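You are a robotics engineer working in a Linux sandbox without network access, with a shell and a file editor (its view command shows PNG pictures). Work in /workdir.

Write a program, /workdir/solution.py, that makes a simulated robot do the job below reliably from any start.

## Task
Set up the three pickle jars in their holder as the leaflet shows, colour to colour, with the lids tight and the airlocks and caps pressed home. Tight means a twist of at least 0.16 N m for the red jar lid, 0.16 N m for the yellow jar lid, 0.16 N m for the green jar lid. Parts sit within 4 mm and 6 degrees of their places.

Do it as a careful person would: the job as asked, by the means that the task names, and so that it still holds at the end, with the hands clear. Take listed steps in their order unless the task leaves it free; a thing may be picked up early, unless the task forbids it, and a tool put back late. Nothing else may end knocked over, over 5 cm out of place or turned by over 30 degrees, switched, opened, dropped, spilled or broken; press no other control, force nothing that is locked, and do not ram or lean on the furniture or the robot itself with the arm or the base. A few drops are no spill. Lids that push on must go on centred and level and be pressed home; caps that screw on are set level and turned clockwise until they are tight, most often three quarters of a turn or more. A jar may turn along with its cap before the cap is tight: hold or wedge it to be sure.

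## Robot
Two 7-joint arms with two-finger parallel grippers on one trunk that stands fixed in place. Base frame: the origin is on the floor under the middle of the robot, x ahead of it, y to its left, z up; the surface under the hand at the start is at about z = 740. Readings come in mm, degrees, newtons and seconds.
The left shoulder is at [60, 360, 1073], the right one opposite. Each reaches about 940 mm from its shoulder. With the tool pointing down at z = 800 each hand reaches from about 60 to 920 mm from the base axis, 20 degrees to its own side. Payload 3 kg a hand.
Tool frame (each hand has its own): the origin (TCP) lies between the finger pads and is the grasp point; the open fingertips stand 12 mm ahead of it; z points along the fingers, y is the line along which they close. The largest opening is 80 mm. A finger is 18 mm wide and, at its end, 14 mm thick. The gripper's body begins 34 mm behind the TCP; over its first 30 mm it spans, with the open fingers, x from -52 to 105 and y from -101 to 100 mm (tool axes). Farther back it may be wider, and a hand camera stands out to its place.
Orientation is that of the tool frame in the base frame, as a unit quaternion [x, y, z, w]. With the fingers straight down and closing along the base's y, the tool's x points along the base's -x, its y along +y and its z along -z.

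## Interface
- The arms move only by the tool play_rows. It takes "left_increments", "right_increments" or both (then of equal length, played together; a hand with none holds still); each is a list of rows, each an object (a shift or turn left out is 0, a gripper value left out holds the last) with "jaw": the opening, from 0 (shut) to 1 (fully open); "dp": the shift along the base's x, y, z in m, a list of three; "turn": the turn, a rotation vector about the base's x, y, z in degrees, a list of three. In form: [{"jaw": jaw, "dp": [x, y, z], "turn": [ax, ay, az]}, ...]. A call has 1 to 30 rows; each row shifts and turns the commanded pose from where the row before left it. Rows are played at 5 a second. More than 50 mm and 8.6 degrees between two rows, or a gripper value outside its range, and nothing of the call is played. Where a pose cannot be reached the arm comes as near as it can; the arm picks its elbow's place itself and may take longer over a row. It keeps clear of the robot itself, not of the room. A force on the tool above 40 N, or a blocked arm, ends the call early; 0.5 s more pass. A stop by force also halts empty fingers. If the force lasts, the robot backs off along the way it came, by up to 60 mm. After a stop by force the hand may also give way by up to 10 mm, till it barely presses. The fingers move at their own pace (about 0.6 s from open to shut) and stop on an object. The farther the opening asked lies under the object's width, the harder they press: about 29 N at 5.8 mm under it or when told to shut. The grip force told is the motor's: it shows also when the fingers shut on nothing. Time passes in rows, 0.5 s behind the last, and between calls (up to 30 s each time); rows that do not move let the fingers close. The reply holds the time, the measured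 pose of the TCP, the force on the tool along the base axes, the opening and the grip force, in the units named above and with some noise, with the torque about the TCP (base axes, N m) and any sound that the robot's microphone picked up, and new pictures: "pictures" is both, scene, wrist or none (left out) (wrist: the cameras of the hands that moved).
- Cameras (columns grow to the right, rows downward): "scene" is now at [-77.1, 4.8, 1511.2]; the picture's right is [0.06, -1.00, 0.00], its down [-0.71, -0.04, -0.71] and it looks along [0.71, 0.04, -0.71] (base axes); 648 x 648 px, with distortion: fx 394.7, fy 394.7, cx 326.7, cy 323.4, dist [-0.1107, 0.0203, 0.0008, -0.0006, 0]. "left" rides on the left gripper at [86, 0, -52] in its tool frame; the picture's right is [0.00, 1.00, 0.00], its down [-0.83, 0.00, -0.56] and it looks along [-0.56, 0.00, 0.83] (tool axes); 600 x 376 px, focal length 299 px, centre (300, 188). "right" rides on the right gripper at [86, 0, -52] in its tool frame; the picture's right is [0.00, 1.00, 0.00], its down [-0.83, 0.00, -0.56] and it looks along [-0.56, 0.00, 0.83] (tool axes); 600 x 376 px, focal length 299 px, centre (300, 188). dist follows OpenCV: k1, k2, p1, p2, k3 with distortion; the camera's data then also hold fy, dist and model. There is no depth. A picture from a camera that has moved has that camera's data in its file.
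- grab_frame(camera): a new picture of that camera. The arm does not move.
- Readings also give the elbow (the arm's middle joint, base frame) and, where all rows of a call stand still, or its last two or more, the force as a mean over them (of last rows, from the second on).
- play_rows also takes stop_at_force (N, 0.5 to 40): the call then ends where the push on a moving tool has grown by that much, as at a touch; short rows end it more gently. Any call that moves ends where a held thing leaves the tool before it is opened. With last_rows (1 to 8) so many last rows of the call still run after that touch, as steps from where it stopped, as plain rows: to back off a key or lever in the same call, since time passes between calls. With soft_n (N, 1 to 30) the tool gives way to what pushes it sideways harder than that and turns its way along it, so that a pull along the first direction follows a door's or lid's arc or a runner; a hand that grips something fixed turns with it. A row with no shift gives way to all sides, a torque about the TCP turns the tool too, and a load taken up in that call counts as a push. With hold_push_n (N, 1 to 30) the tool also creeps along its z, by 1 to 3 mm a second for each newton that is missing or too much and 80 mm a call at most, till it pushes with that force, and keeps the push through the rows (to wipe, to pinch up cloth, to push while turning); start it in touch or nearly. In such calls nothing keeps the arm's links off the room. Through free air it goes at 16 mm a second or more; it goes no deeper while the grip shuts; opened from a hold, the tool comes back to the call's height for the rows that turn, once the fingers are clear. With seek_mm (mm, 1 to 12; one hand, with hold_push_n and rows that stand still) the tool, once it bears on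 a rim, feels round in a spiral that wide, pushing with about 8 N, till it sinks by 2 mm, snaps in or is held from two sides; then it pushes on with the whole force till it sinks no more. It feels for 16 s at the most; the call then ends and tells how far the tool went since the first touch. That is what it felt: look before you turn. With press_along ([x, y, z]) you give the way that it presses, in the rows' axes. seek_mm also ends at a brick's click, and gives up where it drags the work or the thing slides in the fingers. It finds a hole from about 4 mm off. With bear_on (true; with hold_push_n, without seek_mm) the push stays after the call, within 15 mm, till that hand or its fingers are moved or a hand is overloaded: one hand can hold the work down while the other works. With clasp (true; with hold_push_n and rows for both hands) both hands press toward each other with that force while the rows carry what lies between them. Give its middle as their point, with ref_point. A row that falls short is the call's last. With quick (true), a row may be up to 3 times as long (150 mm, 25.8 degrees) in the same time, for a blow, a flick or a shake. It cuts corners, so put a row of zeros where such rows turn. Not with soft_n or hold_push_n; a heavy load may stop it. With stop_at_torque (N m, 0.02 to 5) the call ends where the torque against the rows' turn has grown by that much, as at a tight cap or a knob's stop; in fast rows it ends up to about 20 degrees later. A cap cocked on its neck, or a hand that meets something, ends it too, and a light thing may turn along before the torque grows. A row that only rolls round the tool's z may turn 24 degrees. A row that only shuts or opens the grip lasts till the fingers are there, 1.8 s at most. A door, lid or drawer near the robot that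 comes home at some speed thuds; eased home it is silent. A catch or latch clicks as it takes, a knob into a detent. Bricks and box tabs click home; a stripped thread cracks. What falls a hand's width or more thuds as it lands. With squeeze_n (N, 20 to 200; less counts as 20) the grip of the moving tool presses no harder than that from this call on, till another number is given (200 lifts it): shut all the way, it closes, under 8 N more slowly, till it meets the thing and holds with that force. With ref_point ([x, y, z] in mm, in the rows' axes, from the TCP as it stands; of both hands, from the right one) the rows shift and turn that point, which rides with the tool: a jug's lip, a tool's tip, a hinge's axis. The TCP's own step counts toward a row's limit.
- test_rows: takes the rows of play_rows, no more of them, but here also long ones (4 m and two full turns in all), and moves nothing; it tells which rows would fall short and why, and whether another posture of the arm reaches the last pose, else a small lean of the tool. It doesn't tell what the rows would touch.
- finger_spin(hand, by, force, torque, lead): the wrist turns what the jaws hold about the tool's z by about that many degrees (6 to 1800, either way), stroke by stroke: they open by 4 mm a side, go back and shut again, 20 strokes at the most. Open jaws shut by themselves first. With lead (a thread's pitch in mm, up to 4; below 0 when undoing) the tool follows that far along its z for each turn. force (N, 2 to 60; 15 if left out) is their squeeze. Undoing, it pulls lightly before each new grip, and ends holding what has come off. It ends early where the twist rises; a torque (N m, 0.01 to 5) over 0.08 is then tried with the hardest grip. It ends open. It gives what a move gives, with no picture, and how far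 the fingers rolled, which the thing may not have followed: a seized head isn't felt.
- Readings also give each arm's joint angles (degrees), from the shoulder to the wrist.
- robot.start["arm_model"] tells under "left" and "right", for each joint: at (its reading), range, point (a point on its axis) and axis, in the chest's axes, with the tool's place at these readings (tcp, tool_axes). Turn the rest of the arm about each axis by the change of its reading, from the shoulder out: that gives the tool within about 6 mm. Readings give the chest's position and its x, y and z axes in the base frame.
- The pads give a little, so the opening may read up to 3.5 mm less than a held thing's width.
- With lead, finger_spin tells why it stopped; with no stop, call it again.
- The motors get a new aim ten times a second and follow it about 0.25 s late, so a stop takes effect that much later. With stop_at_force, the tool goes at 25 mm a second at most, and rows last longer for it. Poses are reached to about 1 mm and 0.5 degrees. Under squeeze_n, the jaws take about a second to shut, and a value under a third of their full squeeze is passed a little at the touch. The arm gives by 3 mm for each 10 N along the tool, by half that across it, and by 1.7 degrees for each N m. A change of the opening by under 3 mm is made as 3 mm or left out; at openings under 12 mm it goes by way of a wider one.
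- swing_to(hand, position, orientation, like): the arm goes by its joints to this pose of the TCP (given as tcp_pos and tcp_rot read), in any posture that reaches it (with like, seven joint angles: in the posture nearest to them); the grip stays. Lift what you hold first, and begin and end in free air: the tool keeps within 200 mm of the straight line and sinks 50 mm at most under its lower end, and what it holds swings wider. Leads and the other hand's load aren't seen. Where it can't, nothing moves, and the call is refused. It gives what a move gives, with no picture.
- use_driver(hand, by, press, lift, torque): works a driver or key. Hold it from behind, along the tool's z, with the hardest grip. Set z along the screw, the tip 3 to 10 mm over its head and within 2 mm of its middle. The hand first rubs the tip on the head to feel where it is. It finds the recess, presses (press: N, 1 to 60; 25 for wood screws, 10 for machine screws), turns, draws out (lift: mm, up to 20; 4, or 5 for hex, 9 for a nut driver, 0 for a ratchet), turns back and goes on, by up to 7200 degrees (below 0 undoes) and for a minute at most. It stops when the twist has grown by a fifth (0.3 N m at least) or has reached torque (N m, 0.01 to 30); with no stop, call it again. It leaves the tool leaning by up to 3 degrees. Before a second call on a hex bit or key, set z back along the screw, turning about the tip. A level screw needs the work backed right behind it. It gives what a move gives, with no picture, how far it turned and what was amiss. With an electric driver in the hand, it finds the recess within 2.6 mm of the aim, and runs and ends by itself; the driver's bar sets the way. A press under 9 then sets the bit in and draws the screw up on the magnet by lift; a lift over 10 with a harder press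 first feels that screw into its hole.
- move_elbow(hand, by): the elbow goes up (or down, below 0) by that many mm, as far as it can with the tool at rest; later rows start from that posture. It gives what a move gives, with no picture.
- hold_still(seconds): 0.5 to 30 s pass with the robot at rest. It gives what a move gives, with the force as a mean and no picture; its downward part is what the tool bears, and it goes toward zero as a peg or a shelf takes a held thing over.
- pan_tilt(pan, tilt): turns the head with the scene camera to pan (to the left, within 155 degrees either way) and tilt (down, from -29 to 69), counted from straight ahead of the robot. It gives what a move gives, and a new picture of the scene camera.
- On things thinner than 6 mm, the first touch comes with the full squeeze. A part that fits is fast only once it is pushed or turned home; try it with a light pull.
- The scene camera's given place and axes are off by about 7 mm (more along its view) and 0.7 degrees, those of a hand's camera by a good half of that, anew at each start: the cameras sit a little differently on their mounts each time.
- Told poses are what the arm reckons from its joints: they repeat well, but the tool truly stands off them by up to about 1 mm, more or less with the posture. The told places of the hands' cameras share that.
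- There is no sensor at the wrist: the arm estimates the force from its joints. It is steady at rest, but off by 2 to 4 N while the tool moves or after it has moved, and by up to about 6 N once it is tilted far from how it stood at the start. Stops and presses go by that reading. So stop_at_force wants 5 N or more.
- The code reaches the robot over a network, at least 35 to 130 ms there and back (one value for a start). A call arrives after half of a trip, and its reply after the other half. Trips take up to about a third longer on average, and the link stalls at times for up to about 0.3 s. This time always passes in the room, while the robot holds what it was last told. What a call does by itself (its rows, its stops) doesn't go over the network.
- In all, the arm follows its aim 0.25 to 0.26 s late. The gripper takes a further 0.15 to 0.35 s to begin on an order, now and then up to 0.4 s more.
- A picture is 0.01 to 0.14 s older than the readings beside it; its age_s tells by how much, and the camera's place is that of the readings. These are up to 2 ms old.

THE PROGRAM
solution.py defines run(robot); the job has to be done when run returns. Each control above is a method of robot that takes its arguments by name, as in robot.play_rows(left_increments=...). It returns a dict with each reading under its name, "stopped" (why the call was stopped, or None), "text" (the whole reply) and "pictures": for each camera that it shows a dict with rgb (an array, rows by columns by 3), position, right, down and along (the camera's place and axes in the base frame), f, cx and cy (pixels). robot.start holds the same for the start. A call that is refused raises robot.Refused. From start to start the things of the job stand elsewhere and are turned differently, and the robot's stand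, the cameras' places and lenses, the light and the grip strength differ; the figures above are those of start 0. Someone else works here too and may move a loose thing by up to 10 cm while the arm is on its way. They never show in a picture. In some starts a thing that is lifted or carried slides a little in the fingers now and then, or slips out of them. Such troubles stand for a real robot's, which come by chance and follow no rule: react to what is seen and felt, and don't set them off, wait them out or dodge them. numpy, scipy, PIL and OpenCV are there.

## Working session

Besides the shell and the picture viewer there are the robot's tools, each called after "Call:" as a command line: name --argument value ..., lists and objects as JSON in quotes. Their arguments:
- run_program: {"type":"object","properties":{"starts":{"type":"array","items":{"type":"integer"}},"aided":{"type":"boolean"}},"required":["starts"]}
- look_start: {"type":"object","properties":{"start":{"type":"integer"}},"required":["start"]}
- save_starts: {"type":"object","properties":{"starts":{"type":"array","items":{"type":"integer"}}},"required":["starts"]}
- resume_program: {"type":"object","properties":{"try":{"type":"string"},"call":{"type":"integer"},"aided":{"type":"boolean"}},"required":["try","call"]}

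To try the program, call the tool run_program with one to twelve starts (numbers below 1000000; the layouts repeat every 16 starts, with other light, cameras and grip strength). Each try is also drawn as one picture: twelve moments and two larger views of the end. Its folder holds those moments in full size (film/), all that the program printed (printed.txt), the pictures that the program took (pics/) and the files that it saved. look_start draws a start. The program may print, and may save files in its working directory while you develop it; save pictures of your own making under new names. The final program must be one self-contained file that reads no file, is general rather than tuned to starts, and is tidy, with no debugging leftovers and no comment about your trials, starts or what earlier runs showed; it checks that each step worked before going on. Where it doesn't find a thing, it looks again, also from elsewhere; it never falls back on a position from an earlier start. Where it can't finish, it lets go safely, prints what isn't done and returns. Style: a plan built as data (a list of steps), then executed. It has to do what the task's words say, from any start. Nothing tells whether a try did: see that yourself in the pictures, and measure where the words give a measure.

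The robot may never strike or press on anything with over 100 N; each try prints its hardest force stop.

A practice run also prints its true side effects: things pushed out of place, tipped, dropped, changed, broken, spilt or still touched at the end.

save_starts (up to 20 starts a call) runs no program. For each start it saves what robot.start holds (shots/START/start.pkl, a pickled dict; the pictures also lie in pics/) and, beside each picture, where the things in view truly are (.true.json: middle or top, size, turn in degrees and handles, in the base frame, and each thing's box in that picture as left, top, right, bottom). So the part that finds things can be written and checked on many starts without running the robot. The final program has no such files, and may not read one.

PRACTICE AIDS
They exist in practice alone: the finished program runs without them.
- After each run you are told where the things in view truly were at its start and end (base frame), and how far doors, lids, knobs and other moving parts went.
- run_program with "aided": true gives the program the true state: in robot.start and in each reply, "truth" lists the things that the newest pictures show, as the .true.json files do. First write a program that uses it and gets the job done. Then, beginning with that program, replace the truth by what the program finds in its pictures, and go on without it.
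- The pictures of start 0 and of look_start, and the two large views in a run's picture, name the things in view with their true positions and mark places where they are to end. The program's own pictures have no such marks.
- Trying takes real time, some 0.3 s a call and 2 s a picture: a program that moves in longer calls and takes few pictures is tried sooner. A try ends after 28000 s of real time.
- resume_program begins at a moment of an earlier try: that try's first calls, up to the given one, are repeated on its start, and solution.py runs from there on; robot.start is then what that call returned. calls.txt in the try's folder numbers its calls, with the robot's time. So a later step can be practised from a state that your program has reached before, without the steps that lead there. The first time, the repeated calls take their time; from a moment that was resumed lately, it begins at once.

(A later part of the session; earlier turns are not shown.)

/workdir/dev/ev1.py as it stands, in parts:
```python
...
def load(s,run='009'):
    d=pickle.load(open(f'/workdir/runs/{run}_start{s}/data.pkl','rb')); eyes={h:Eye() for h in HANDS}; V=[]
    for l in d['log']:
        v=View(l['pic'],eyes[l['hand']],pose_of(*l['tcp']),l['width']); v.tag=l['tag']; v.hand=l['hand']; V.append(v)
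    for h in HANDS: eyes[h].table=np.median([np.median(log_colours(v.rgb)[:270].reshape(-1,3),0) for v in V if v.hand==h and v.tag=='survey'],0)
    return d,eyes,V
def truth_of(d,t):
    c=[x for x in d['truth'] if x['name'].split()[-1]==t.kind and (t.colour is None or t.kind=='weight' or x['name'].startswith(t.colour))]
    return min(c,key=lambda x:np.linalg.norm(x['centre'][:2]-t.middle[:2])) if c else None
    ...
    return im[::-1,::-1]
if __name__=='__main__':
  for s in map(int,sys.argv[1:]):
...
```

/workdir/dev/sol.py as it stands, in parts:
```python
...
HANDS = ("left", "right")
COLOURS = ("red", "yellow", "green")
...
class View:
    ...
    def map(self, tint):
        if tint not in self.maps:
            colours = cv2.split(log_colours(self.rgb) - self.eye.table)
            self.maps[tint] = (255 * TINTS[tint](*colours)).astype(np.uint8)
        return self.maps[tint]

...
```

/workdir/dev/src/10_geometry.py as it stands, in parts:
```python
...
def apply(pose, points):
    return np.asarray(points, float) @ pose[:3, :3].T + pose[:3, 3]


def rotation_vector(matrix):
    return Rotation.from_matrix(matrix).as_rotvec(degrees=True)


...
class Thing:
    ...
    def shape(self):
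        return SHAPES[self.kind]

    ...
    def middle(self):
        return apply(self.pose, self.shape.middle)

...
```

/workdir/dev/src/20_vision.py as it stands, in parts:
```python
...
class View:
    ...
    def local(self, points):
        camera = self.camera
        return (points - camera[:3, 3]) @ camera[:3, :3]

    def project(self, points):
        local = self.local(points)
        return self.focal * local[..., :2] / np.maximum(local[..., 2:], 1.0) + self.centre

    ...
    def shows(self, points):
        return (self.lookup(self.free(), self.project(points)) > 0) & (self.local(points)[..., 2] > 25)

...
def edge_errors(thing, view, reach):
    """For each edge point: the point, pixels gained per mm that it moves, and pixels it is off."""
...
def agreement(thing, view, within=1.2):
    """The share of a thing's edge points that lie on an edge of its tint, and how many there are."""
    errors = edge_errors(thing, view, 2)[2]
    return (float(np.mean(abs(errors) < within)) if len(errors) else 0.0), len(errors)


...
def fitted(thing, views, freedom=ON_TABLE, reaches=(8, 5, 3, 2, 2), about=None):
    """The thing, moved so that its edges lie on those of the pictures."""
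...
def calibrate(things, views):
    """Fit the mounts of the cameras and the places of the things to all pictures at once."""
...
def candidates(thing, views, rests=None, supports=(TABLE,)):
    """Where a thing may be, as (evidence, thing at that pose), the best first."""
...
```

```bash
cd /workdir; cat lay.py; python3 lay.py | head -120; cat dev/mont.py; python3 - <<'E'
import pickle
d=pickle.load(open('runs/009_start0/data.pkl','rb'))
print([(l['tag'],l['hand']) for l in d['log']])
for t in d['truth']: print(t)
E
```

```text
import json,pickle,glob
for s in range(16):
    T={}
    d=pickle.load(open(f'shots/{s}/start.pkl','rb'))
    th=json.load(open(f'shots/{s}/pics/000_scene.true.json'))['things']
    print('== start',s,'L',d['left_tcp_pos'],'R',d['right_tcp_pos'],'head',d['head pan, tilt'],d['pictures']['scene']['position'],'chest',d['chest position'], len(th))
    print('   '+'; '.join(f"{t['name']} {[int(v) for v in t['centre']]} y{int(t['yaw'])}"+(f" t{t['tilt']}" if t['tilt'] else '') for t in th))
    if s<16: print('   sizes',sorted(set((t['name'].split()[-1],tuple(t['size'])) for t in th)))
== start 0 L [459.0, 252.1, 1009.4] R [492.9, -229.1, 1038.8] head [3.2, 45.1] [ -77.1    4.8 1511.2] chest [0.1, -0.1, 1073.1] 16
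   oak jar holder [564, -9, 757] y-170; red label jar [814, 361, 799] y54; glass weight [557, 517, 753] y91; yellow label jar [742, 121, 799] y92; glass weight [714, 252, 753] y-163; green label jar [696, 344, 799] y-75; glass weight [549, 225, 753] y53; red jar lid [694, -164, 750] y144; red airlock [561, -368, 756] y-78 t90; red airlock cap [443, -212, 746] y-82; yellow jar lid [542, -145, 750] y28; yellow airlock [899, -361, 756] y-48 t90; yellow airlock cap [805, -38, 746] y82; green jar lid [601, -298, 750] y46; green airlock [716, -424, 756] y118 t90; green airlock cap [777, 37, 746] y180
   sizes [('airlock', (32.0, 32.0, 90.0)), ('cap', (38.0, 38.0, 13.0)), ('holder', (296.0, 96.0, 34.0)), ('jar', (58.0, 58.0, 118.0)), ('lid', (59.0, 59.0, 20.0)), ('weight', (43.0, 43.0, 27.0))]
== start 1 L [562.4, 158.6, 1001.2] R [556.2, -198.0, 1069.4] head [-3.9, 52.3] [ -84.4   -5.4 1500.6] chest [-0.1, 0.2, 1073.2] 16
   oak jar holder [679, -27, 757] y-87; red label jar [545, 32, 799] y29; glass weight [694, 350, 753] y136; yellow label jar [475, 363, 799] y4; glass weight [792, 140, 753] y-53; green label jar [650, 198, 799] y124; glass weight [394, 206, 753] y50; red jar lid [467, -258, 750] y-105; red airlock [686, -479, 756] y-52 t90; red airlock cap [520, -164, 746] y-71; yellow jar lid [693, -264, 750] y-179; yellow airlock [529, -445, 756] y-22 t90; yellow airlock cap [659, -346, 746] y-9; green jar lid [585, -245, 750] y87; green airlock [787, -16, 756] y-77 t90; green airlock cap [805, -124, 746] y-82
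   sizes [('airlock', (32.0, 32.0, 90.0)), ('cap', (38.0, 38.0, 13.0)), ('holder', (296.0, 96.0, 34.0)), ('jar', (58.0, 58.0, 118.0)), ('lid', (59.0, 59.0, 20.0)), ('weight', (43.0, 43.0, 27.0))]
== start 2 L [508.8, 217.3, 1064.6] R [613.2, -195.5, 1001.6] head [7.9, 55.5] [ -88.5   10.5 1496.2] chest [-0.0, -0.0, 1073.1] 16
   oak jar holder [690, 70, 757] y-90; red label jar [823, 425, 799] y-125; glass weight [538, 193, 753] y75; yellow label jar [686, 295, 799] y-175; glass weight [428, 200, 753] y-2; green label jar [644, 423, 799] y-20; glass weight [560, 99, 753] y52; red jar lid [711, -413, 750] y-10; red airlock [716, -220, 756] y-67 t90; red airlock cap [915, -209, 746] y69; yellow jar lid [548, -129, 750] y-144; yellow airlock [798, -409, 756] y-110 t90; yellow airlock cap [596, -317, 746] y-2; green jar lid [509, -326, 750] y-81; green airlock [811, 71, 756] y-36 t90; green airlock cap [503, -5, 746] y-10
   sizes [('airlock', (32.0, 32.0, 90.0)), ('cap', (38.0, 38.0, 13.0)), ('holder', (296.0, 96.0, 34.0)), ('jar', (58.0, 58.0, 118.0)), ('lid', (59.0, 59.0, 20.0)), ('weight', (43.0, 43.0, 27.0))]
== start 3 L [462.6, 230.8, 989.2] R [600.1, -184.1, 1034.9] head [-0.5, 42.4] [-7.4600e+01 -8.0000e-01  1.5153e+03] chest [-0.1, 0.1, 1073.0] 16
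   oak jar holder [767, 112, 757] y83; red label jar [878, 421, 799] y141; glass weight [739, 374, 753] y-14; yellow label jar [611, 413, 799] y-137; glass weight [652, 278, 753] y151; green label jar [535, 253, 799] y-131; glass weight [945, 295, 753] y-56; red jar lid [437, -134, 750] y-29; red airlock [514, -344, 756] y8 t90; red airlock cap [649, 105, 746] y-153; yellow jar lid [510, 60, 750] y-99; yellow airlock [666, -99, 756] y169 t90; yellow airlock cap [626, 6, 746] y-59; green jar lid [598, -229, 750] y53; green airlock [830, -132, 756] y95 t90; green airlock cap [802, -385, 746] y40
   sizes [('airlock', (32.0, 32.0, 90.0)), ('cap', (38.0, 38.0, 13.0)), ('holder', (296.0, 96.0, 34.0)), ('jar', (58.0, 58.0, 118.0)), ('lid', (59.0, 59.0, 20.0)), ('weight', (43.0, 43.0, 27.0))]
== start 4 L [565.3, 242.9, 1094.1] R [589.2, -237.9, 994.7] head [-0.9, 46.3] [-7.8100e+01 -1.3000e+00  1.5093e+03] chest [-0.0, 0.2, 1073.1] 16
   oak jar holder [640, 120, 757] y-90; red label jar [487, 358, 799] y-94; glass weight [534, 49, 753] y65; yellow label jar [872, 457, 799] y121; glass weight [593, 338, 753] y-160; green label jar [685, 358, 799] y-9; glass weight [776, 79, 753] y3; red jar lid [579, -212, 750] y-12; red airlock [780, -8, 756] y-126 t90; red airlock cap [532, -88, 746] y-106; yellow jar lid [469, 184, 750] y-40; yellow airlock [719, -13, 756] y55 t90; yellow airlock cap [921, -183, 746] y111; green jar lid [408, -115, 750] y113; green airlock [719, -348, 756] y-68 t90; green airlock cap [641, -410, 746] y0
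   sizes [('airlock', (32.0, 32.0, 90.0)), ('cap', (38.0, 38.0, 13.0)), ('holder', (296.0, 96.0, 34.0)), ('jar', (58.0, 58.0, 118.0)), ('lid', (59.0, 59.0, 20.0)), ('weight', (43.0, 43.0, 27.0))]
== start 5 L [556.0, 241.0, 1080.2] R [604.9, -290.3, 1053.5] head [3.7, 47.3] [ -79.2    5.4 1507.7] chest [0.0, -0.2, 1073.1] 16
   oak jar holder [690, 70, 757] y-90; red label jar [515, 127, 799] y164; glass weight [591, 343, 753] y-51; yellow label jar [944, 412, 799] y-80; glass weight [672, 387, 753] y144; green label jar [775, 287, 799] y-147; glass weight [812, 114, 753] y164; red jar lid [464, -139, 750] y-56; red airlock [555, -22, 756] y125 t90; red airlock cap [648, 261, 746] y-164; yellow jar lid [596, -149, 750] y87; yellow airlock [783, -380, 756] y-87 t90; yellow airlock cap [715, -362, 746] y101; green jar lid [658, -244, 750] y-110; green airlock [561, -255, 756] y-115 t90; green airlock cap [628, -383, 746] y57
   sizes [('airlock', (32.0, 32.0, 90.0)), ('cap', (38.0, 38.0, 13.0)), ('holder', (296.0, 96.0, 34.0)), ('jar', (58.0, 58.0, 118.0)), ('lid', (59.0, 59.0, 20.0)), ('weight', (43.0, 43.0, 27.0))]
== start 6 L [624.3, 264.1, 1008.2] R [634.0, -229.2, 1009.1] head [3.9, 49.2] [ -81.1    5.7 1505.1] chest [-0.0, -0.2, 1073.0] 16
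   oak jar holder [781, 68, 757] y-88; red label jar [467, 397, 799] y-127; glass weight [665, 228, 753] y-62; yellow label jar [533, 232, 799] y-163; glass weight [546, 48, 753] y-126; green label jar [796, 406, 799] y-95; glass weight [563, 426, 753] y-111; red jar lid [400, -126, 750] y137; red airlock [845, -339, 756] y-102 t90; red airlock cap [678, -19, 746] y87; yellow jar lid [611, -143, 750] y30; yellow airlock [558, -301, 756] y-124 t90; yellow airlock cap [533, -387, 746] y175; green jar lid [716, -211, 750] y-89; green airlock [715, -330, 756] y68 t90; green airlock cap [556, -30, 746] y-86
   sizes [('airlock', (32.0, 32.0, 90.0)), ('cap', (38.0, 38.0, 13.0)), ('holder', (296.0, 96.0, 34.0)), ('jar', (58.0, 58.0, 118.0)), ('lid', (59.0, 59.0, 20.0)), ('weight', (43.0, 43.0, 27.0))]
== start 7 L [594.9, 231.6, 1080.0] R [608.2, -321.1, 1068.6] head [-3.1, 52.4] [ -84.5   -4.3 1500.5] chest [0.0, -0.1, 1073.0] 16
   oak jar holder [643, 45, 757] y-95; red label jar [821, 303, 799] y38; glass weight [513, 12, 753] y-25; yellow label jar [512, 232, 799] y20; glass weight [430, 287, 753] y177; green label jar [650, 339, 799] y-92; glass weight [633, 257, 753] y58; red jar lid [574, -372, 750] y-86; red airlock [622, -469, 756] y59 t90; red airlock cap [400, 12, 746] y-163; yellow jar lid [578, -189, 750] y-100; yellow airlock [464, -206, 756] y-116 t90; yellow airlock cap [450, -313, 746] y-90; green jar lid [623, -283, 750] y-108; green airlock [753, 54, 756] y-92 t90; green airlock cap [825, -337, 746] y74
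   sizes [('airlock', (32.0, 32.0, 90.0)), ('cap', (38.0, 38.0, 13.0)), ('holder', (296.0, 96.0, 34.0)), ('jar', (58.0, 58.0, 118.0)), ('lid', (59.0, 59.0, 20.0)), ('weight', (43.0, 43.0, 27.0))]
== start 8 L [456.2, 357.0, 1066.1] R [636.4, -126.9, 1081.5] head [5.8, 45.8] [ -78.1    8.7 1510. ] chest [-0.1, -0.2, 1073.0] 16
   oak jar holder [713, 135, 757] y-89; red label jar [710, 411, 799] y72; glass weight [480, 450, 753] y-133; yellow label jar [521, 212, 799] y-84; glass weight [841, 214, 753] y-115; green label jar [831, 437, 799] y156; glass weight [509, 332, 753] y81; red jar lid [740, -389, 750] y-11; red airlock [515, -147, 756] y-40 t90; red airlock cap [634, -62, 746] y153; yellow jar lid [550, 81, 750] y73; yellow airlock [744, -185, 756] y-150 t90; yellow airlock cap [564, -240, 746] y-179; green jar lid [517, -51, 750] y8; green airlock [861, 70, 756] y-38 t90; green airlock cap [609, 212, 746] y-175
   sizes [('airlock', (32.0, 32.0, 90.0)), ('cap', (38.0, 38.0, 13.0)), ('holder', (296.0, 96.0, 34.0)), ('jar', (58.0, 58.0, 118.0)), ('lid', (59.0, 59.0, 20.0)), ('weight', (43.0, 43.0, 27.0))]
== start 9 L [490.4, 300.2, 1049.1] R [648.1, -234.0, 1081.3] head [5.5, 39.2] [ -72.6    8.8 1520.3] chest [0.1, -0.1, 1073.0] 16
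   oak jar holder [714, 95, 757] y-91; red label jar [688, 486, 799] y131; glass weight [483, 87, 753] y52; yellow label jar [962, 382, 799] y-74; glass weight [570, 411, 753] y-169; green label jar [405, 187, 799] y-156; glass weight [586, 317, 753] y-76; red jar lid [875, -153, 750] y76; red airlock [825, 79, 756] y126 t90; red airlock cap [509, 167, 746] y-89; yellow jar lid [688, -114, 750] y89; yellow airlock [470, -228, 756] y91 t90; yellow airlock cap [581, -213, 746] y22; green jar lid [575, -103, 750] y-165; green airlock [732, -294, 756] y-85 t90; green airlock cap [627, -330, 746] y-7
   sizes [('airlock', (32.0, 32.0, 90.0)), ('cap', (38.0, 38.0, 13.0)), ('holder', (296.0, 96.0, 34.0)), ('jar', (58.0, 58.0, 118.0)), ('lid', (59.0, 59.0, 20.0)), ('weight', (43.0, 43.0, 27.0))]
== start 10 L [533.6, 194.5, 1087.6] R [569.9, -284.5, 1006.0] head [-1.4, 46.5] [ -78.3   -2.1 1509.1] chest [-0.0, 0.1, 1073.0] 16
   oak jar holder [622, -10, 757] y-91; red label jar [508, 159, 799] y-106; glass weight [489, 333, 753] y-119; yellow label jar [649, 457, 799] y-92; glass weight [438, 38, 753] y136; green label jar [635, 269, 799] y-34; glass weight [730, 255, 753] y128; red jar lid [518, -440, 750] y113; red airlock [734, -154, 756] y-40 t90; red airlock cap [576, -261, 746] y149; yellow jar lid [735, 62, 750] y-165; yellow airlock [505, -131, 756] y-21 t90; yellow airlock cap [658, -350, 746] y97; green jar lid [482, -230, 750] y149; green airlock [504, -59, 756] y105 t90; green airlock cap [915, -393, 746] y121
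   sizes [('airlock', (32.0, 32.0, 90.0)), ('cap', (38.0, 38.0, 13.0)), ('holder', (296.0, 96.0, 34.0)), ('jar', (58.0, 58.0, 118.0)), ('lid', (59.0, 59.0, 20.0)), ('weight', (43.0, 43.0, 27.0))]
== start 11 L [498.3, 169.8, 1035.6] R [583.6, -231.5, 1077.1] head [0.1, 45.0] [-7.6900e+01  2.0000e-01  1.5112e+03] chest [-0.0, -0.2, 1073.2] 16
   oak jar holder [761, 14, 757] y-91; red label jar [731, 431, 799] y58; glass weight [801, 225, 753] y145; yellow label jar [603, 98, 799] y81; glass weight [943, 352, 753] y-165; green label jar [715, 214, 799] y103; glass weight [696, 337, 753] y61; red jar lid [581, -255, 750] y0; red airlock [864, -81, 756] y73 t90; red airlock cap [521, -156, 746] y70; yellow jar lid [690, -388, 750] y-1; yellow airlock [641, -145, 756] y50 t90; yellow airlock cap [546, -21, 746] y61; green jar lid [721, -287, 750] y-157; green airlock [817, -451, 756] y-39 t90; green airlock cap [558, -345, 746] y-161
   sizes [('airlock', (32.0, 32.0, 90.0)), ('cap', (38.0, 38.0, 13.0)), ('holder', (296.0, 96.0, 34.0)), ('jar', (58.0, 58.0, 118.0)), ('lid', (59.0, 59.0, 20.0)), ('weight', (43.0, 43.0, 27.0))]
== start 12 L [470.1, 228.1, 1077.6] R [643.0, -189.9, 1057.3] head [1.5, 54.2] [ -86.4    2.  1498. ] chest [0.1, -0.0, 1073.1] 16
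   oak jar holder [649, -8, 757] y-88; red label jar [478, 106, 799] y139; glass weight [745, 445, 753] y-5; yellow label jar [536, 396, 799] y-48; glass weight [597, 283, 753] y-58; green label jar [774, 310, 799] y-141; glass weight [360, 110, 753] y-101; red jar lid [578, -426, 750] y25; red airlock [815, -265, 756] y-93 t90; red airlock cap [761, 131, 746] y-110; yellow jar lid [493, -308, 750] y180; yellow airlock [844, -406, 756] y-65 t90; yellow airlock cap [758, -457, 746] y6; green jar lid [647, -262, 750] y30; green airlock [764, -96, 756] y89 t90; green airlock cap [505, 12, 746] y96
   sizes [('airlock', (32.0, 32.0, 90.0)), ('cap', (38.0, 38.0, 13.0)), ('holder', (296.0, 96.0, 34.0)), ('jar', (58.0, 58.0, 118.0)), ('lid', (59.0, 59.0, 20.0)), ('weight', (43.0, 43.0, 27.0))]
== start 13 L [493.0, 202.0, 994.3] R [481.6, -299.0, 1041.4] head [-3.8, 48.4] [ -80.3   -5.5 1506.3] chest [-0.2, -0.1, 1073.0] 16
   oak jar holder [632, -14, 757] y-92; red label jar [686, 198, 799] y13; glass weight [690, 379, 753] y-20; yellow label jar [481, 266, 799] y-98; glass weight [549, 373, 753] y-60; green label jar [752, 107, 799] y166; glass weight [424, 16, 753] y-71; red jar lid [643, -487, 750] y84; red airlock [780, -147, 756] y105 t90; red airlock cap [535, -153, 746] y74; yellow jar lid [518, -63, 750] y11; yellow airlock [399, -282, 756] y161 t90; yellow airlock cap [653, -282, 746] y2; green jar lid [826, -298, 750] y104; green airlock [767, -39, 756] y65 t90; green airlock cap [557, -217, 746] y-96
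   sizes [('airlock', (32.0, 32.0, 90.0)), ('cap', (38.0, 38.0, 13.0)), ('holder', (296.0, 96.0, 34.0)), ('jar', (58.0, 58.0, 118.0)), ('lid', (59.0, 59.0, 20.0)), ('weight', (43.0, 43.0, 27.0))]
== start 14 L [608.3, 333.9, 1081.8] R [608.9, -167.0, 1027.9] head [9.4, 44.9] [ -78.    14.2 1511.3] chest [0.1, -0.1, 1073.1] 16
   oak jar holder [660, 172, 757] y-97; red label jar [779, 406, 799] y57; glass weight [481, 217, 753] y156; yellow label jar [528, 102, 799] y119; glass weight [577, 537, 753] y-103; green label jar [737, 543, 799] y165; glass weight [804, 292, 753] y-32; red jar lid [905, -267, 750] y-165; red airlock [472, -13, 756] y48 t90; red airlock cap [701, -52, 746] y-27; yellow jar lid [692, -135, 750] y59; yellow airlock [688, -302, 756] y51 t90; yellow airlock cap [571, -59, 746] y-5; green jar lid [793, 164, 750] y125; green airlock [799, 23, 756] y119 t90; green airlock cap [445, -228, 746] y-68
   sizes [('airlock', (32.0, 32.0, 90.0)), ('cap', (38.0, 38.0, 13.0)), ('holder', (296.0, 96.0, 34.0)), ('jar', (58.0, 58.0, 118.0)), ('lid', (59.0, 59.0, 20.0)), ('weight', (43.0, 43.0, 27.0))]
== start 15 L [493.7, 362.0, 1084.5] R [626.6, -129.8, 988.6] head [6.3, 48.1] [ -80.3    9.2 1506.7] chest [-0.0, 0.1, 1073.1] 16
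   oak jar holder [635, 173, 757] y179; red label jar [853, 327, 799] y66; glass weight [573, 545, 753] y44; yellow label jar [472, 369, 799] y101; glass weight [728, 395, 753] y-61; green label jar [639, 412, 799] y-118; glass weight [608, 309, 753] y-110; red jar lid [505, -29, 750] y-46; red airlock [855, 141, 756] y2 t90; red airlock cap [848, 69, 746] y-102; yellow jar lid [736, -148, 750] y-169; yellow airlock [729, 9, 756] y-30 t90; yellow airlock cap [611, -125, 746] y-36; green jar lid [728, -253, 750] y-18; green airlock [644, 16, 756] y86 t90; green airlock cap [756, -341, 746] y-63
   sizes [('airlock', (32.0, 32.0, 90.0)), ('cap', (38.0, 38.0, 13.0)), ('holder', (296.0, 96.0, 34.0)), ('jar', (58.0, 58.0, 118.0)), ('lid', (59.0, 59.0, 20.0)), ('weight', (43.0, 43.0, 27.0))]
import sys
from PIL import Image
# usage: mont.py out cols scale rot files...
out,cols,sc,rot=sys.argv[1],int(sys.argv[2]),float(sys.argv[3]),int(sys.argv[4])
ims=[Image.open(f).convert('RGB').rotate(rot) for f in sys.argv[5:]]
ims=[i.resize((int(i.width*sc),int(i.height*sc)),Image.LANCZOS) for i in ims]
w=max(i.width for i in ims);h=max(i.height for i in ims)
W=Image.new('RGB',(w*cols,h*((len(ims)+cols-1)//cols)))
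for k,i in enumerate(ims): W.paste(i,((k%cols)*w,(k//cols)*h))
W.save(out)
[('survey', 'left'), ('survey', 'left'), ('survey', 'left'), ('survey', 'left'), ('survey', 'right'), ('survey', 'right'), ('survey', 'right'), ('survey', 'right'), ('calib', 'left'), ('calib', 'left'), ('calib', 'left'), ('calib', 'left'), ('calib', 'left'), ('calib', 'left'), ('hover', 'left'), ('hover', 'left'), ('hover', 'left'), ('hover', 'left'), ('hover', 'left'), ('hover', 'left'), ('hover', 'left'), ('calib', 'right'), ('calib', 'right'), ('calib', 'right'), ('calib', 'right'), ('calib', 'right'), ('calib', 'right'), ('hover', 'right'), ('hover', 'right'), ('hover', 'right'), ('hover', 'right'), ('hover', 'right'), ('hover', 'right'), ('hover', 'right'), ('hover', 'right')]
{'name': 'oak jar holder', 'centre': [564.0, -9.0, 757.0], 'size': [296.0, 96.0, 34.0], 'yaw': -170.0, 'tilt': 0, 'foot_top_z': [740.0, 774.0]}
{'name': 'red label jar', 'centre': [814.0, 361.0, 799.0], 'size': [58.0, 58.0, 118.0], 'yaw': 54.0, 'tilt': 0, 'foot_top_z': [740.0, 858.0]}
{'name': 'glass weight', 'centre': [557.0, 517.0, 753.0], 'size': [43.0, 43.0, 27.0], 'yaw': 91.0, 'tilt': 0, 'foot_top_z': [740.0, 767.0]}
{'name': 'yellow label jar', 'centre': [742.0, 121.0, 799.0], 'size': [58.0, 58.0, 118.0], 'yaw': 92.0, 'tilt': 0, 'foot_top_z': [740.0, 858.0]}
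{'name': 'glass weight', 'centre': [714.0, 252.0, 753.0], 'size': [43.0, 43.0, 27.0], 'yaw': -163.0, 'tilt': 0, 'foot_top_z': [740.0, 767.0]}
{'name': 'green label jar', 'centre': [696.0, 344.0, 799.0], 'size': [58.0, 58.0, 118.0], 'yaw': -75.0, 'tilt': 0, 'foot_top_z': [740.0, 858.0]}
{'name': 'glass weight', 'centre': [549.0, 225.0, 753.0], 'size': [43.0, 43.0, 27.0], 'yaw': 53.0, 'tilt': 0, 'foot_top_z': [740.0, 767.0]}
{'name': 'red jar lid', 'centre': [694.0, -164.0, 750.0], 'size': [59.0, 59.0, 20.0], 'yaw': 144.0, 'tilt': 0, 'foot_top_z': [740.0, 759.0]}
{'name': 'red airlock', 'centre': [561.0, -368.0, 756.0], 'size': [32.0, 32.0, 90.0], 'yaw': -78.0, 'tilt': 90, 'foot_top_z': [735.0, 777.0]}
{'name': 'red airlock cap', 'centre': [443.0, -212.0, 746.0], 'size': [38.0, 38.0, 13.0], 'yaw': -82.0, 'tilt': 0, 'foot_top_z': [740.0, 753.0]}
{'name': 'yellow jar lid', 'centre': [542.0, -145.0, 750.0], 'size': [59.0, 59.0, 20.0], 'yaw': 28.0, 'tilt': 0, 'foot_top_z': [740.0, 759.0]}
{'name': 'yellow airlock', 'centre': [899.0, -361.0, 756.0], 'size': [32.0, 32.0, 90.0], 'yaw': -48.0, 'tilt': 90, 'foot_top_z': [740.0, 772.0]}
{'name': 'yellow airlock cap', 'centre': [805.0, -38.0, 746.0], 'size': [38.0, 38.0, 13.0], 'yaw': 82.0, 'tilt': 0, 'foot_top_z': [740.0, 753.0]}
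{'name': 'green jar lid', 'centre': [601.0, -298.0, 750.0], 'size': [59.0, 59.0, 20.0], 'yaw': 46.0, 'tilt': 0, 'foot_top_z': [740.0, 760.0]}
{'name': 'green airlock', 'centre': [716.0, -424.0, 756.0], 'size': [32.0, 32.0, 90.0], 'yaw': 118.0, 'tilt': 90, 'foot_top_z': [740.0, 772.0]}
{'name': 'green airlock cap', 'centre': [777.0, 37.0, 746.0], 'size': [38.0, 38.0, 13.0], 'yaw': 180.0, 'tilt': 0, 'foot_top_z': [740.0, 753.0]}
{'name': 'pickle leaflet', 'centre': [948.0, 79.0, 873.0], 'size': [420.0, 193.0, 265.0], 'yaw': -91.0, 'tilt': 0, 'foot_top_z': [740.0, 1005.0]}
{'name': 'airlock rack', 'centre': [790.0, -230.0, 749.0], 'size': [170.0, 52.0, 18.0], 'yaw': -90.0, 'tilt': 0, 'foot_top_z': [740.0, 758.0]}
```

View /workdir/start0/pics/000_scene.png

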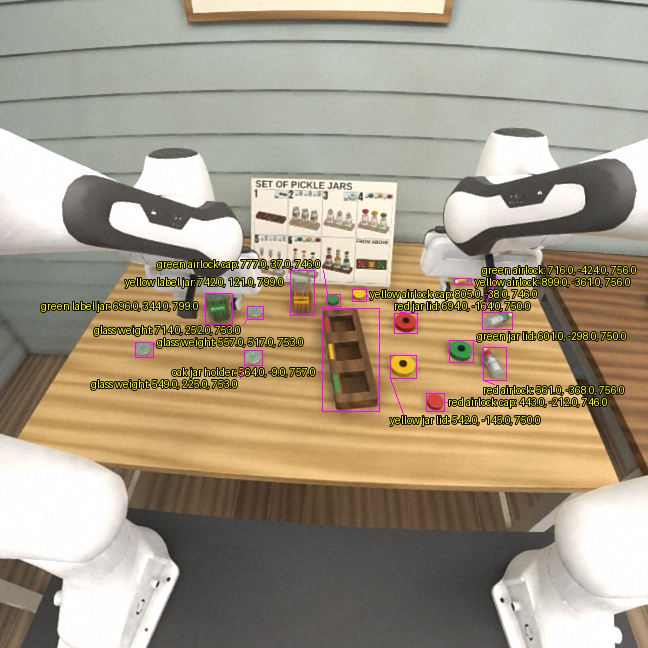

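```bash
cd /workdir; cat > dev/ev2.py <<'E'
import sys,time
from ev1 import *
def err(d,t):
    x=truth_of(d,t); return t.middle[:2]-np.array(x['centre'][:2])
for s in map(int,sys.argv[1:]):
    d,eyes,V=load(s); S=[v for v in V if v.tag=='survey']; Cv=[v for v in V if v.tag=='calib']; Hv=[v for v in V if v.tag=='hover']; t0=time.time(); print('== start',s)
    T=[candidates(Thing(k,c),S)[0][1] for k,c in [('holder',None)]+list(product(('jar','lid','cap'),COLOURS))]
    t1=time.time()
    calibrate(T,S+Cv); t2=time.time()
    for h in HANDS: print(h,eyes[h].mount[:3,3].round(1),rotation_vector(eyes[h].mount[:3,:3]).round(2))
    print('after calib',[(t.name,*err(d,t).round(1)) for t in T][:1], 'rms',np.sqrt(np.mean([err(d,t)**2 for t in T])).round(2),'%.1f %.1f'%(t1-t0,t2-t1))
    for k,c in [('holder',None),('rack',None),('weight',None)]+list(product(('jar','lid','airlock','cap'),COLOURS)):
        C=candidates(Thing(k,c),S); out=[]
        for e,t in C[:4 if k=='weight' else 3]:
            x=truth_of(d,t); out.append('%.2f@%.1f'%(e,np.linalg.norm(x['centre'][:2]-t.middle[:2])) if x else '%.2f@%s'%(e,t.middle.round()))
        print((c or '')[:1]+k[:4],*out,end=' | ')
    print()
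E
python3 dev/ev2.py 0 3 4 5 10 15
```

```text
== start 0
left [ 4.8 -0.5 -0.7] [-0.08 -0.92  0.12]
right [1.1 1.  5.7] [-0.22  0.03 -0.51]
after calib [('holder', np.float64(-1.2), np.float64(0.1))] rms 0.58 1.8 1.4
hold 1.72@1.6 -0.30@511.8 -0.30@491.3 | rack 2.67@1.5 | weig 1.68@0.2 0.97@0.5 0.84@1.9 0.59@1.5 | rjar 1.22@0.5 -0.08@374.6 | yjar 2.44@0.9 0.04@216.5 -0.02@206.1 | gjar 0.26@1.0 | rlid 1.79@0.6 | ylid 3.11@0.3 | glid 2.47@0.7 | rairl 1.42@0.2 | yairl -0.00@1.3 -0.04@2.3 | gairl 0.57@3.3 | rcap 1.46@1.4 -0.13@728.7 | ycap 2.83@1.2 -0.16@332.3 | gcap 2.55@1.3 | 
== start 3
left [0.1 1.1 6.5] [0.42 0.03 0.21]
right [-0.   2.  -2.5] [-0.09  0.12  0.04]
after calib [('holder', np.float64(0.3), np.float64(-0.8))] rms 0.91 1.5 1.3
hold 0.91@1.0 | rack 2.64@1.3 | weig 1.36@0.4 0.89@1.9 0.78@1.9 | rjar 0.32@0.8 | yjar 0.87@1.2 | gjar 0.83@0.8 | rlid 1.53@1.7 | ylid 2.90@1.0 | glid 2.82@1.2 | rairl 0.76@1.4 | yairl 0.11@2.4 | gairl 1.57@2.2 | rcap 3.47@1.5 | ycap 3.65@1.1 | gcap 2.17@2.0 | 
== start 4
left [-2.4  3.5 -6.1] [-0.06  0.31 -0.01]
right [-1.2 -1.5  6.5] [0.24 0.12 0.01]
after calib [('holder', np.float64(-0.3), np.float64(-0.0))] rms 0.46 1.4 1.2
hold 2.20@0.5 | rack 2.63@[ 740. -180.  749.] 1.12@[ 740. -211.  749.] | weig 1.68@0.5 1.49@1.9 1.11@0.4 -0.23@190.9 | rjar 0.87@0.5 | yjar 0.41@1.3 | gjar 0.97@0.3 | rlid 2.85@0.9 | ylid 1.57@0.6 -0.10@541.7 | glid 1.52@1.1 | rairl 1.62@1.4 | yairl 1.11@1.2 | gairl 0.50@1.8 | rcap 3.15@0.2 | ycap 0.93@0.8 -0.02@626.5 -0.15@663.0 | gcap 2.09@0.7 | 
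== start 5
left [-0.6 -5.2  3.3] [ 0.17  0.62 -0.16]
right [  3.3   0.3 -11.7] [-0.31 -0.3   0.13]
after calib [('holder', np.float64(-0.5), np.float64(-0.8))] rms 0.87 1.6 1.2
hold 2.01@1.0 | rack 2.71@[ 790. -231.  749.] | weig 1.24@1.6 0.69@3.7 0.65@1.2 | rjar 1.46@0.6 0.09@160.0 | yjar 0.98@1.2 | gjar 0.97@0.5 -0.16@333.5 | rlid 1.29@1.2 | ylid 2.81@1.3 | glid 2.81@1.7 | rairl 1.98@1.9 | yairl 0.44@0.5 | gairl 1.22@0.6 | rcap 2.84@0.8 -0.23@436.7 -0.30@432.1 | ycap 2.04@1.2 -0.10@874.1 -0.25@434.2 | gcap 1.49@1.2 | 
== start 10
left [ 1.2 -2.9  4. ] [0.19 0.11 0.28]
right [-1.  -4.4  5.6] [-0.38 -0.32 -0.23]
after calib [('holder', np.float64(-1.7), np.float64(-1.3))] rms 1.15 1.4 1.3
hold 1.74@2.4 | rack 3.15@[ 738. -281.  749.] 1.49@[ 738. -250.  749.] | weig 0.89@1.8 0.76@1.0 0.48@0.9 | rjar 2.32@1.0 | yjar 1.65@0.8 | gjar 1.77@0.6 | rlid 1.99@1.7 | ylid 3.34@1.3 | glid 1.52@1.8 | rairl 1.62@2.1 | yairl 0.98@1.2 | gairl 1.45@2.0 | rcap 2.36@1.9 | ycap 2.53@1.2 | gcap 1.10@2.5 | 
== start 15
left [ 2.2  0.7 -3.8] [-0.23  0.26  0.1 ]
right [ 2.3 -1.2  0.9] [0.15 0.14 0.46]
after calib [('holder', np.float64(0.2), np.float64(-0.1))] rms 0.74 1.4 1.3
hold 1.64@0.3 | rack 2.68@[ 840. -181.  749.] 1.28@[ 840. -203.  749.] | weig 1.48@1.4 1.36@0.8 0.79@1.3 | rjar 1.46@1.2 -0.30@490.7 | yjar 0.80@1.1 -0.40@498.3 | gjar 0.48@0.6 0.45@0.6 | rlid 2.80@1.0 | ylid 2.16@1.4 | glid 2.58@0.8 | rairl 1.10@1.5 1.05@0.7 | yairl 1.44@0.7 -0.15@2.3 | gairl 1.59@2.4 1.38@4.1 | rcap 3.19@1.0 -0.37@78.6 -0.39@80.2 | ycap 2.99@1.4 -0.40@125.8 | gcap 2.15@1.2 -0.30@793.0 -0.32@93.8 | 
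```

```bash
cd /workdir; cat > dev/ev3.py <<'E'
import sys,time,os
from ev1 import *
from PIL import Image
def calibrated(s):
    d,eyes,V=load(s); S=[v for v in V if v.tag=='survey']; Cv=[v for v in V if v.tag=='calib']
    f=f'/tmp/cal{s}.pkl'
    if os.path.exists(f):
        for h,m in pickle.load(open(f,'rb')).items(): eyes[h].mount=m
    else:
        T=[candidates(Thing(k,c),S)[0][1] for k,c in [('holder',None)]+list(product(('jar','lid','cap'),COLOURS))]
        calibrate(T,S+Cv); pickle.dump({h:eyes[h].mount for h in HANDS},open(f,'wb'))
    return d,eyes,V
def crop(v,t,half=None,size=200,tint=None):
    px=v.project(apply(t.pose,t.shape.solid)); c=(px.min(0)+px.max(0))/2; half=half or (px.max(0)-px.min(0)).max()*.62+4
    k=size/(2*half); M=np.array([[k,0,size/2-k*c[0]],[0,k,size/2-k*c[1]]])
    im=cv2.warpAffine(v.rgb,M,(size,size),flags=cv2.INTER_CUBIC); raw=im.copy()
    P,_,e=edge_errors(t,v,2)
    for p,x in zip(v.project(P),e): cv2.circle(im,tuple(int(round(z)) for z in M@[*p,1]),1,(0,0,255) if abs(x)<1.2 else (255,0,255),-1)
    im=im[::-1,::-1].copy(); cv2.putText(im,'%.2f n%d'%agreement(t,v),(2,12),0,.4,(0,0,0))
    if tint: 
        m=np.dstack([cv2.warpAffine(v.map(x),M,(size,size)) for x in tint])[::-1,::-1]; return np.vstack([im,m])
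    return im
def sheet(ims,cols,f='/tmp/o.png'):
    ims=ims+[ims[0]*0]*(-len(ims)%cols); Image.fromarray(np.vstack([np.hstack(ims[i:i+cols]) for i in range(0,len(ims),cols)])).save(f)
if __name__=='__main__':
    ims=[]
    for s,k,c in [(0,'airlock','yellow'),(3,'airlock','yellow'),(0,'jar','green'),(4,'airlock','green')]:
        d,eyes,V=calibrated(s); S=[v for v in V if v.tag=='survey']; t=candidates(Thing(k,c),S)[0][1]
        t=fitted(t,V)
        near=sorted([v for v in V if v.shows(t.middle)],key=lambda v:(v.tag!='survey',v.local(t.middle)[2]))
        near=[v for v in near if v.tag=='survey'][:3]+[v for v in near if v.tag!='survey'][:1]
        ims+=[crop(v,t,tint=(c,'grey','glass')) for v in near]+[np.zeros((400,200,3),np.uint8)]*(4-len(near))
    sheet(ims,8)
E
python3 dev/ev3.py
```

```text
(no output)
```

View /tmp/o.png

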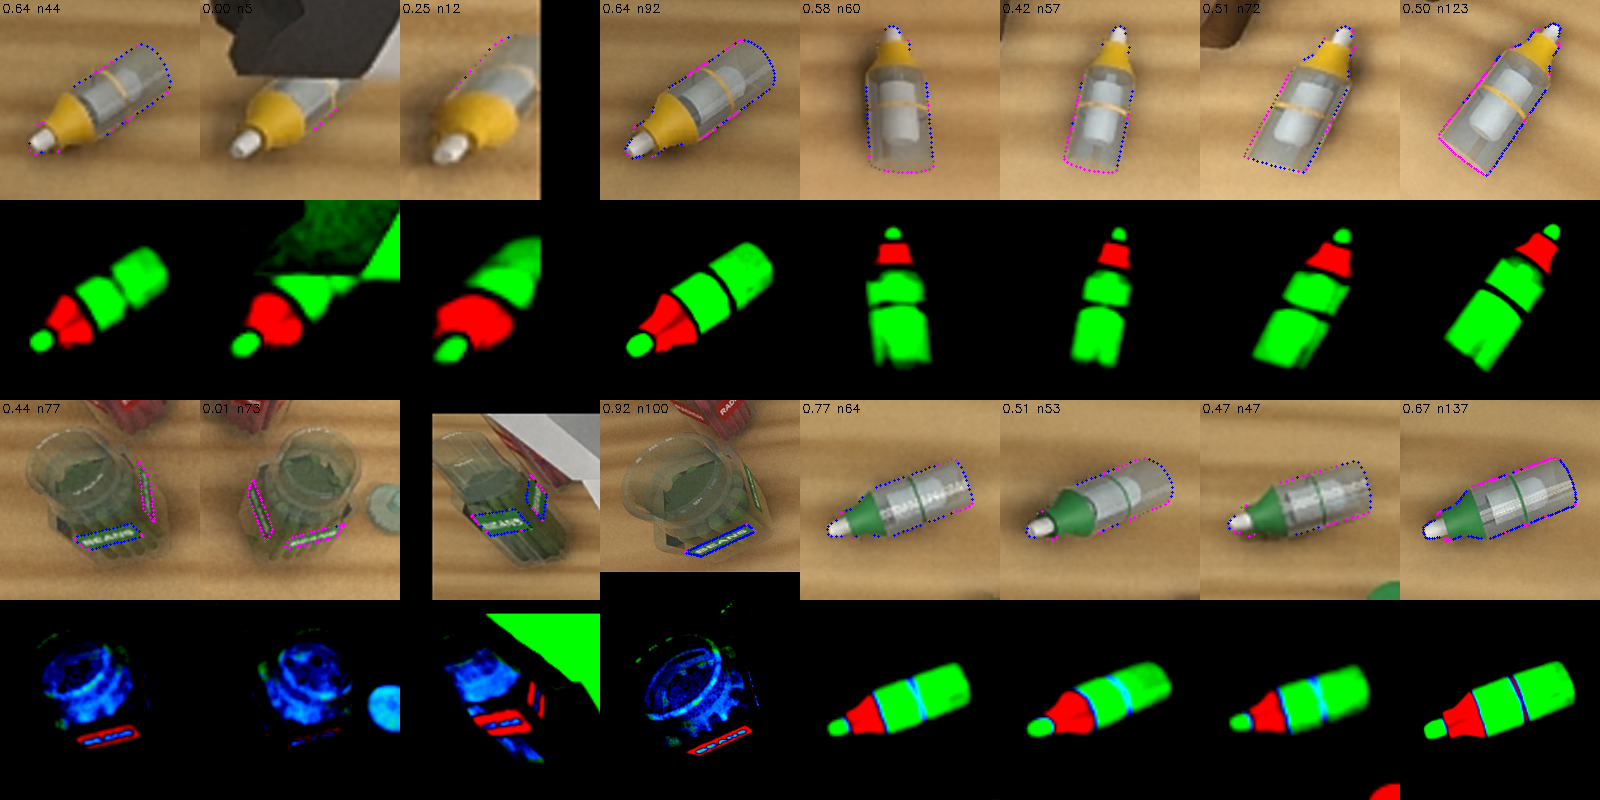

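```bash
cd /workdir
cat > dev/ev4.py <<'E'
from ev3 import *
for s in (0,3,4,5,10,15):
    d,eyes,V=load(s); S=[v for v in V if v.tag=='survey']; Hv=[v for v in V if v.tag=='hover']
    T0=[candidates(Thing(k,c),S)[0][1] for k,c in [('holder',None)]+list(product(('jar','lid','cap'),COLOURS))]
    Cv={h:[v for v in V if v.tag=='calib' and v.hand==h] for h in HANDS}
    def cal(extra):
        for h in HANDS: eyes[h].mount=np.eye(4)
        T=[t.at(t.pose) for t in T0]; calibrate(T,S+extra); return T,{h:eyes[h].mount.copy() for h in HANDS}
    Tf,ref=cal(Cv['left']+Cv['right']+Hv)
    out=[]
    for name,idx in (('none',[]),('2',[2]),('1,2',[1,2]),('1,4',[1,4]),('1,3,4',[1,3,4]),('all',range(6))):
        T,m=cal([Cv[h][i] for h in HANDS for i in idx if i<len(Cv[h])])
        p=np.array([0,0,150,1.]); out.append(name+' '+' '.join('%s'%((m[h]@p-ref[h]@p)[:3].round(1)) for h in HANDS))
    print(s,[len(Cv[h]) for h in HANDS],*out,sep='\n   ')
    e=[]
    for t in Tf:
        for v in Hv:
            if v.shows(t.middle) and v.local(t.middle)[2]<300:
                f=fitted(t,[v]); e.append((t.kind,*(f.middle-t.middle)[:2].round(1)))
    print('   single', {k:np.sqrt(np.mean([np.array(x[1:])**2 for x in e if x[0]==k])).round(2).item() for k in ('holder','jar','lid','cap') if any(x[0]==k for x in e)})
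E
python3 dev/ev4.py
```

```text
0
   [6, 6]
   none [-4.6 -0.7  0.6] [-2.7 -0.6  0.7]
   2 [ 0.9 -0.1 -0.2] [ 0.2 -1.4  0.6]
   1,2 [ 0.9 -0.7 -0.3] [-0.2 -0.4  0. ]
   1,4 [ 1.3 -0.8 -0. ] [-0.3 -1.   0.2]
   1,3,4 [ 1.6 -0.2  0.2] [-0.5 -0.8  0.2]
   all [0.8 0.  0. ] [ 0.  -0.6  0.1]
   single {'holder': 0.41, 'jar': 0.76, 'lid': 0.45, 'cap': 0.61}
3
   [6, 6]
   none [-3.3 -4.1 -2.5] [-4.5 -3.7 -2.6]
   2 [ 0.5  0.4 -0. ] [ 0.   0.1 -0.3]
   1,2 [ 0.1  0.1 -0. ] [ 0.3  0.1 -0.2]
   1,4 [ 0.1  0.1 -0. ] [ 0.2 -0.1 -0. ]
   1,3,4 [0.  0.2 0. ] [ 0.2 -0.  -0.1]
   all [ 0.1  0.4 -0.1] [ 0.1  0.2 -0.2]
   single {'holder': 0.36, 'jar': 0.26, 'lid': 0.68, 'cap': 0.33}
4
   [6, 6]
   none [ 3.7 -0.3  0.1] [3.4 0.1 0.1]
   2 [ 0.2 -1.   0.7] [-0.4  1.4  0.4]
   1,2 [-0.5 -0.9  0.8] [0.  1.5 0.3]
   1,4 [-0.6 -1.   0.8] [0.5 0.8 0.3]
   1,3,4 [-0.5 -0.7  0.5] [-0.2  0.5  0.5]
   all [0.  0.  0.5] [0.  0.2 0.2]
   single {'holder': 0.54, 'jar': 0.43, 'lid': 0.49, 'cap': 0.48}
5
   [6, 6]
   none [-3.2  3.1  1.9] [-2.   2.7  1.3]
   2 [-0.2 -0.5  0.2] [ 0.9 -0.2 -0.4]
   1,2 [-0.  -0.3  0.1] [ 0.8 -0.2 -0.2]
   1,4 [-0.4 -0.3  0.2] [ 0.6 -0.3 -0.2]
   1,3,4 [ 0.1 -0.1  0.1] [ 0.5  0.3 -0.2]
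   all [ 0.2 -0.1 -0.1] [ 0.5  0.2 -0.4]
   single {'holder': 0.29, 'jar': 0.22, 'lid': 0.76, 'cap': 0.35}
10
   [6, 6]
   none [-0.   0.6 -0.3] [0.3 1.5 0.8]
   2 [ 1.8  1.6 -0.6] [ 0.3 -0.7 -0. ]
   1,2 [ 1.6  1.2 -0.6] [ 0.4 -0.8 -0.1]
   1,4 [ 1.7  1.  -0.4] [ 0.2 -0.6 -0.4]
   1,3,4 [ 1.   1.  -0.4] [ 0.5 -0.7 -0.2]
   all [ 0.6  0.4 -0.5] [ 0.2 -0.3  0.1]
   single {'holder': 3.15, 'jar': 0.48, 'lid': 0.51, 'cap': 0.57}
15
   [6, 6]
   none [-2.1  1.3 -0.2] [-2.   1.6  0.5]
   2 [ 0.5  0.2 -0.5] [ 0.1  0.4 -0.5]
   1,2 [ 0.5  0.2 -0.5] [ 0.1  0.3 -0.5]
   1,4 [ 0.8  0.3 -0.4] [ 0.2 -0.2 -0.6]
   1,3,4 [ 0.8  0.7 -0.2] [ 0.2 -0.2 -0.4]
   all [0.2 0.1 0. ] [ 0.4  0.  -0.5]
   single {'holder': 0.2, 'jar': 0.36, 'lid': 0.49, 'cap': 0.34}
```

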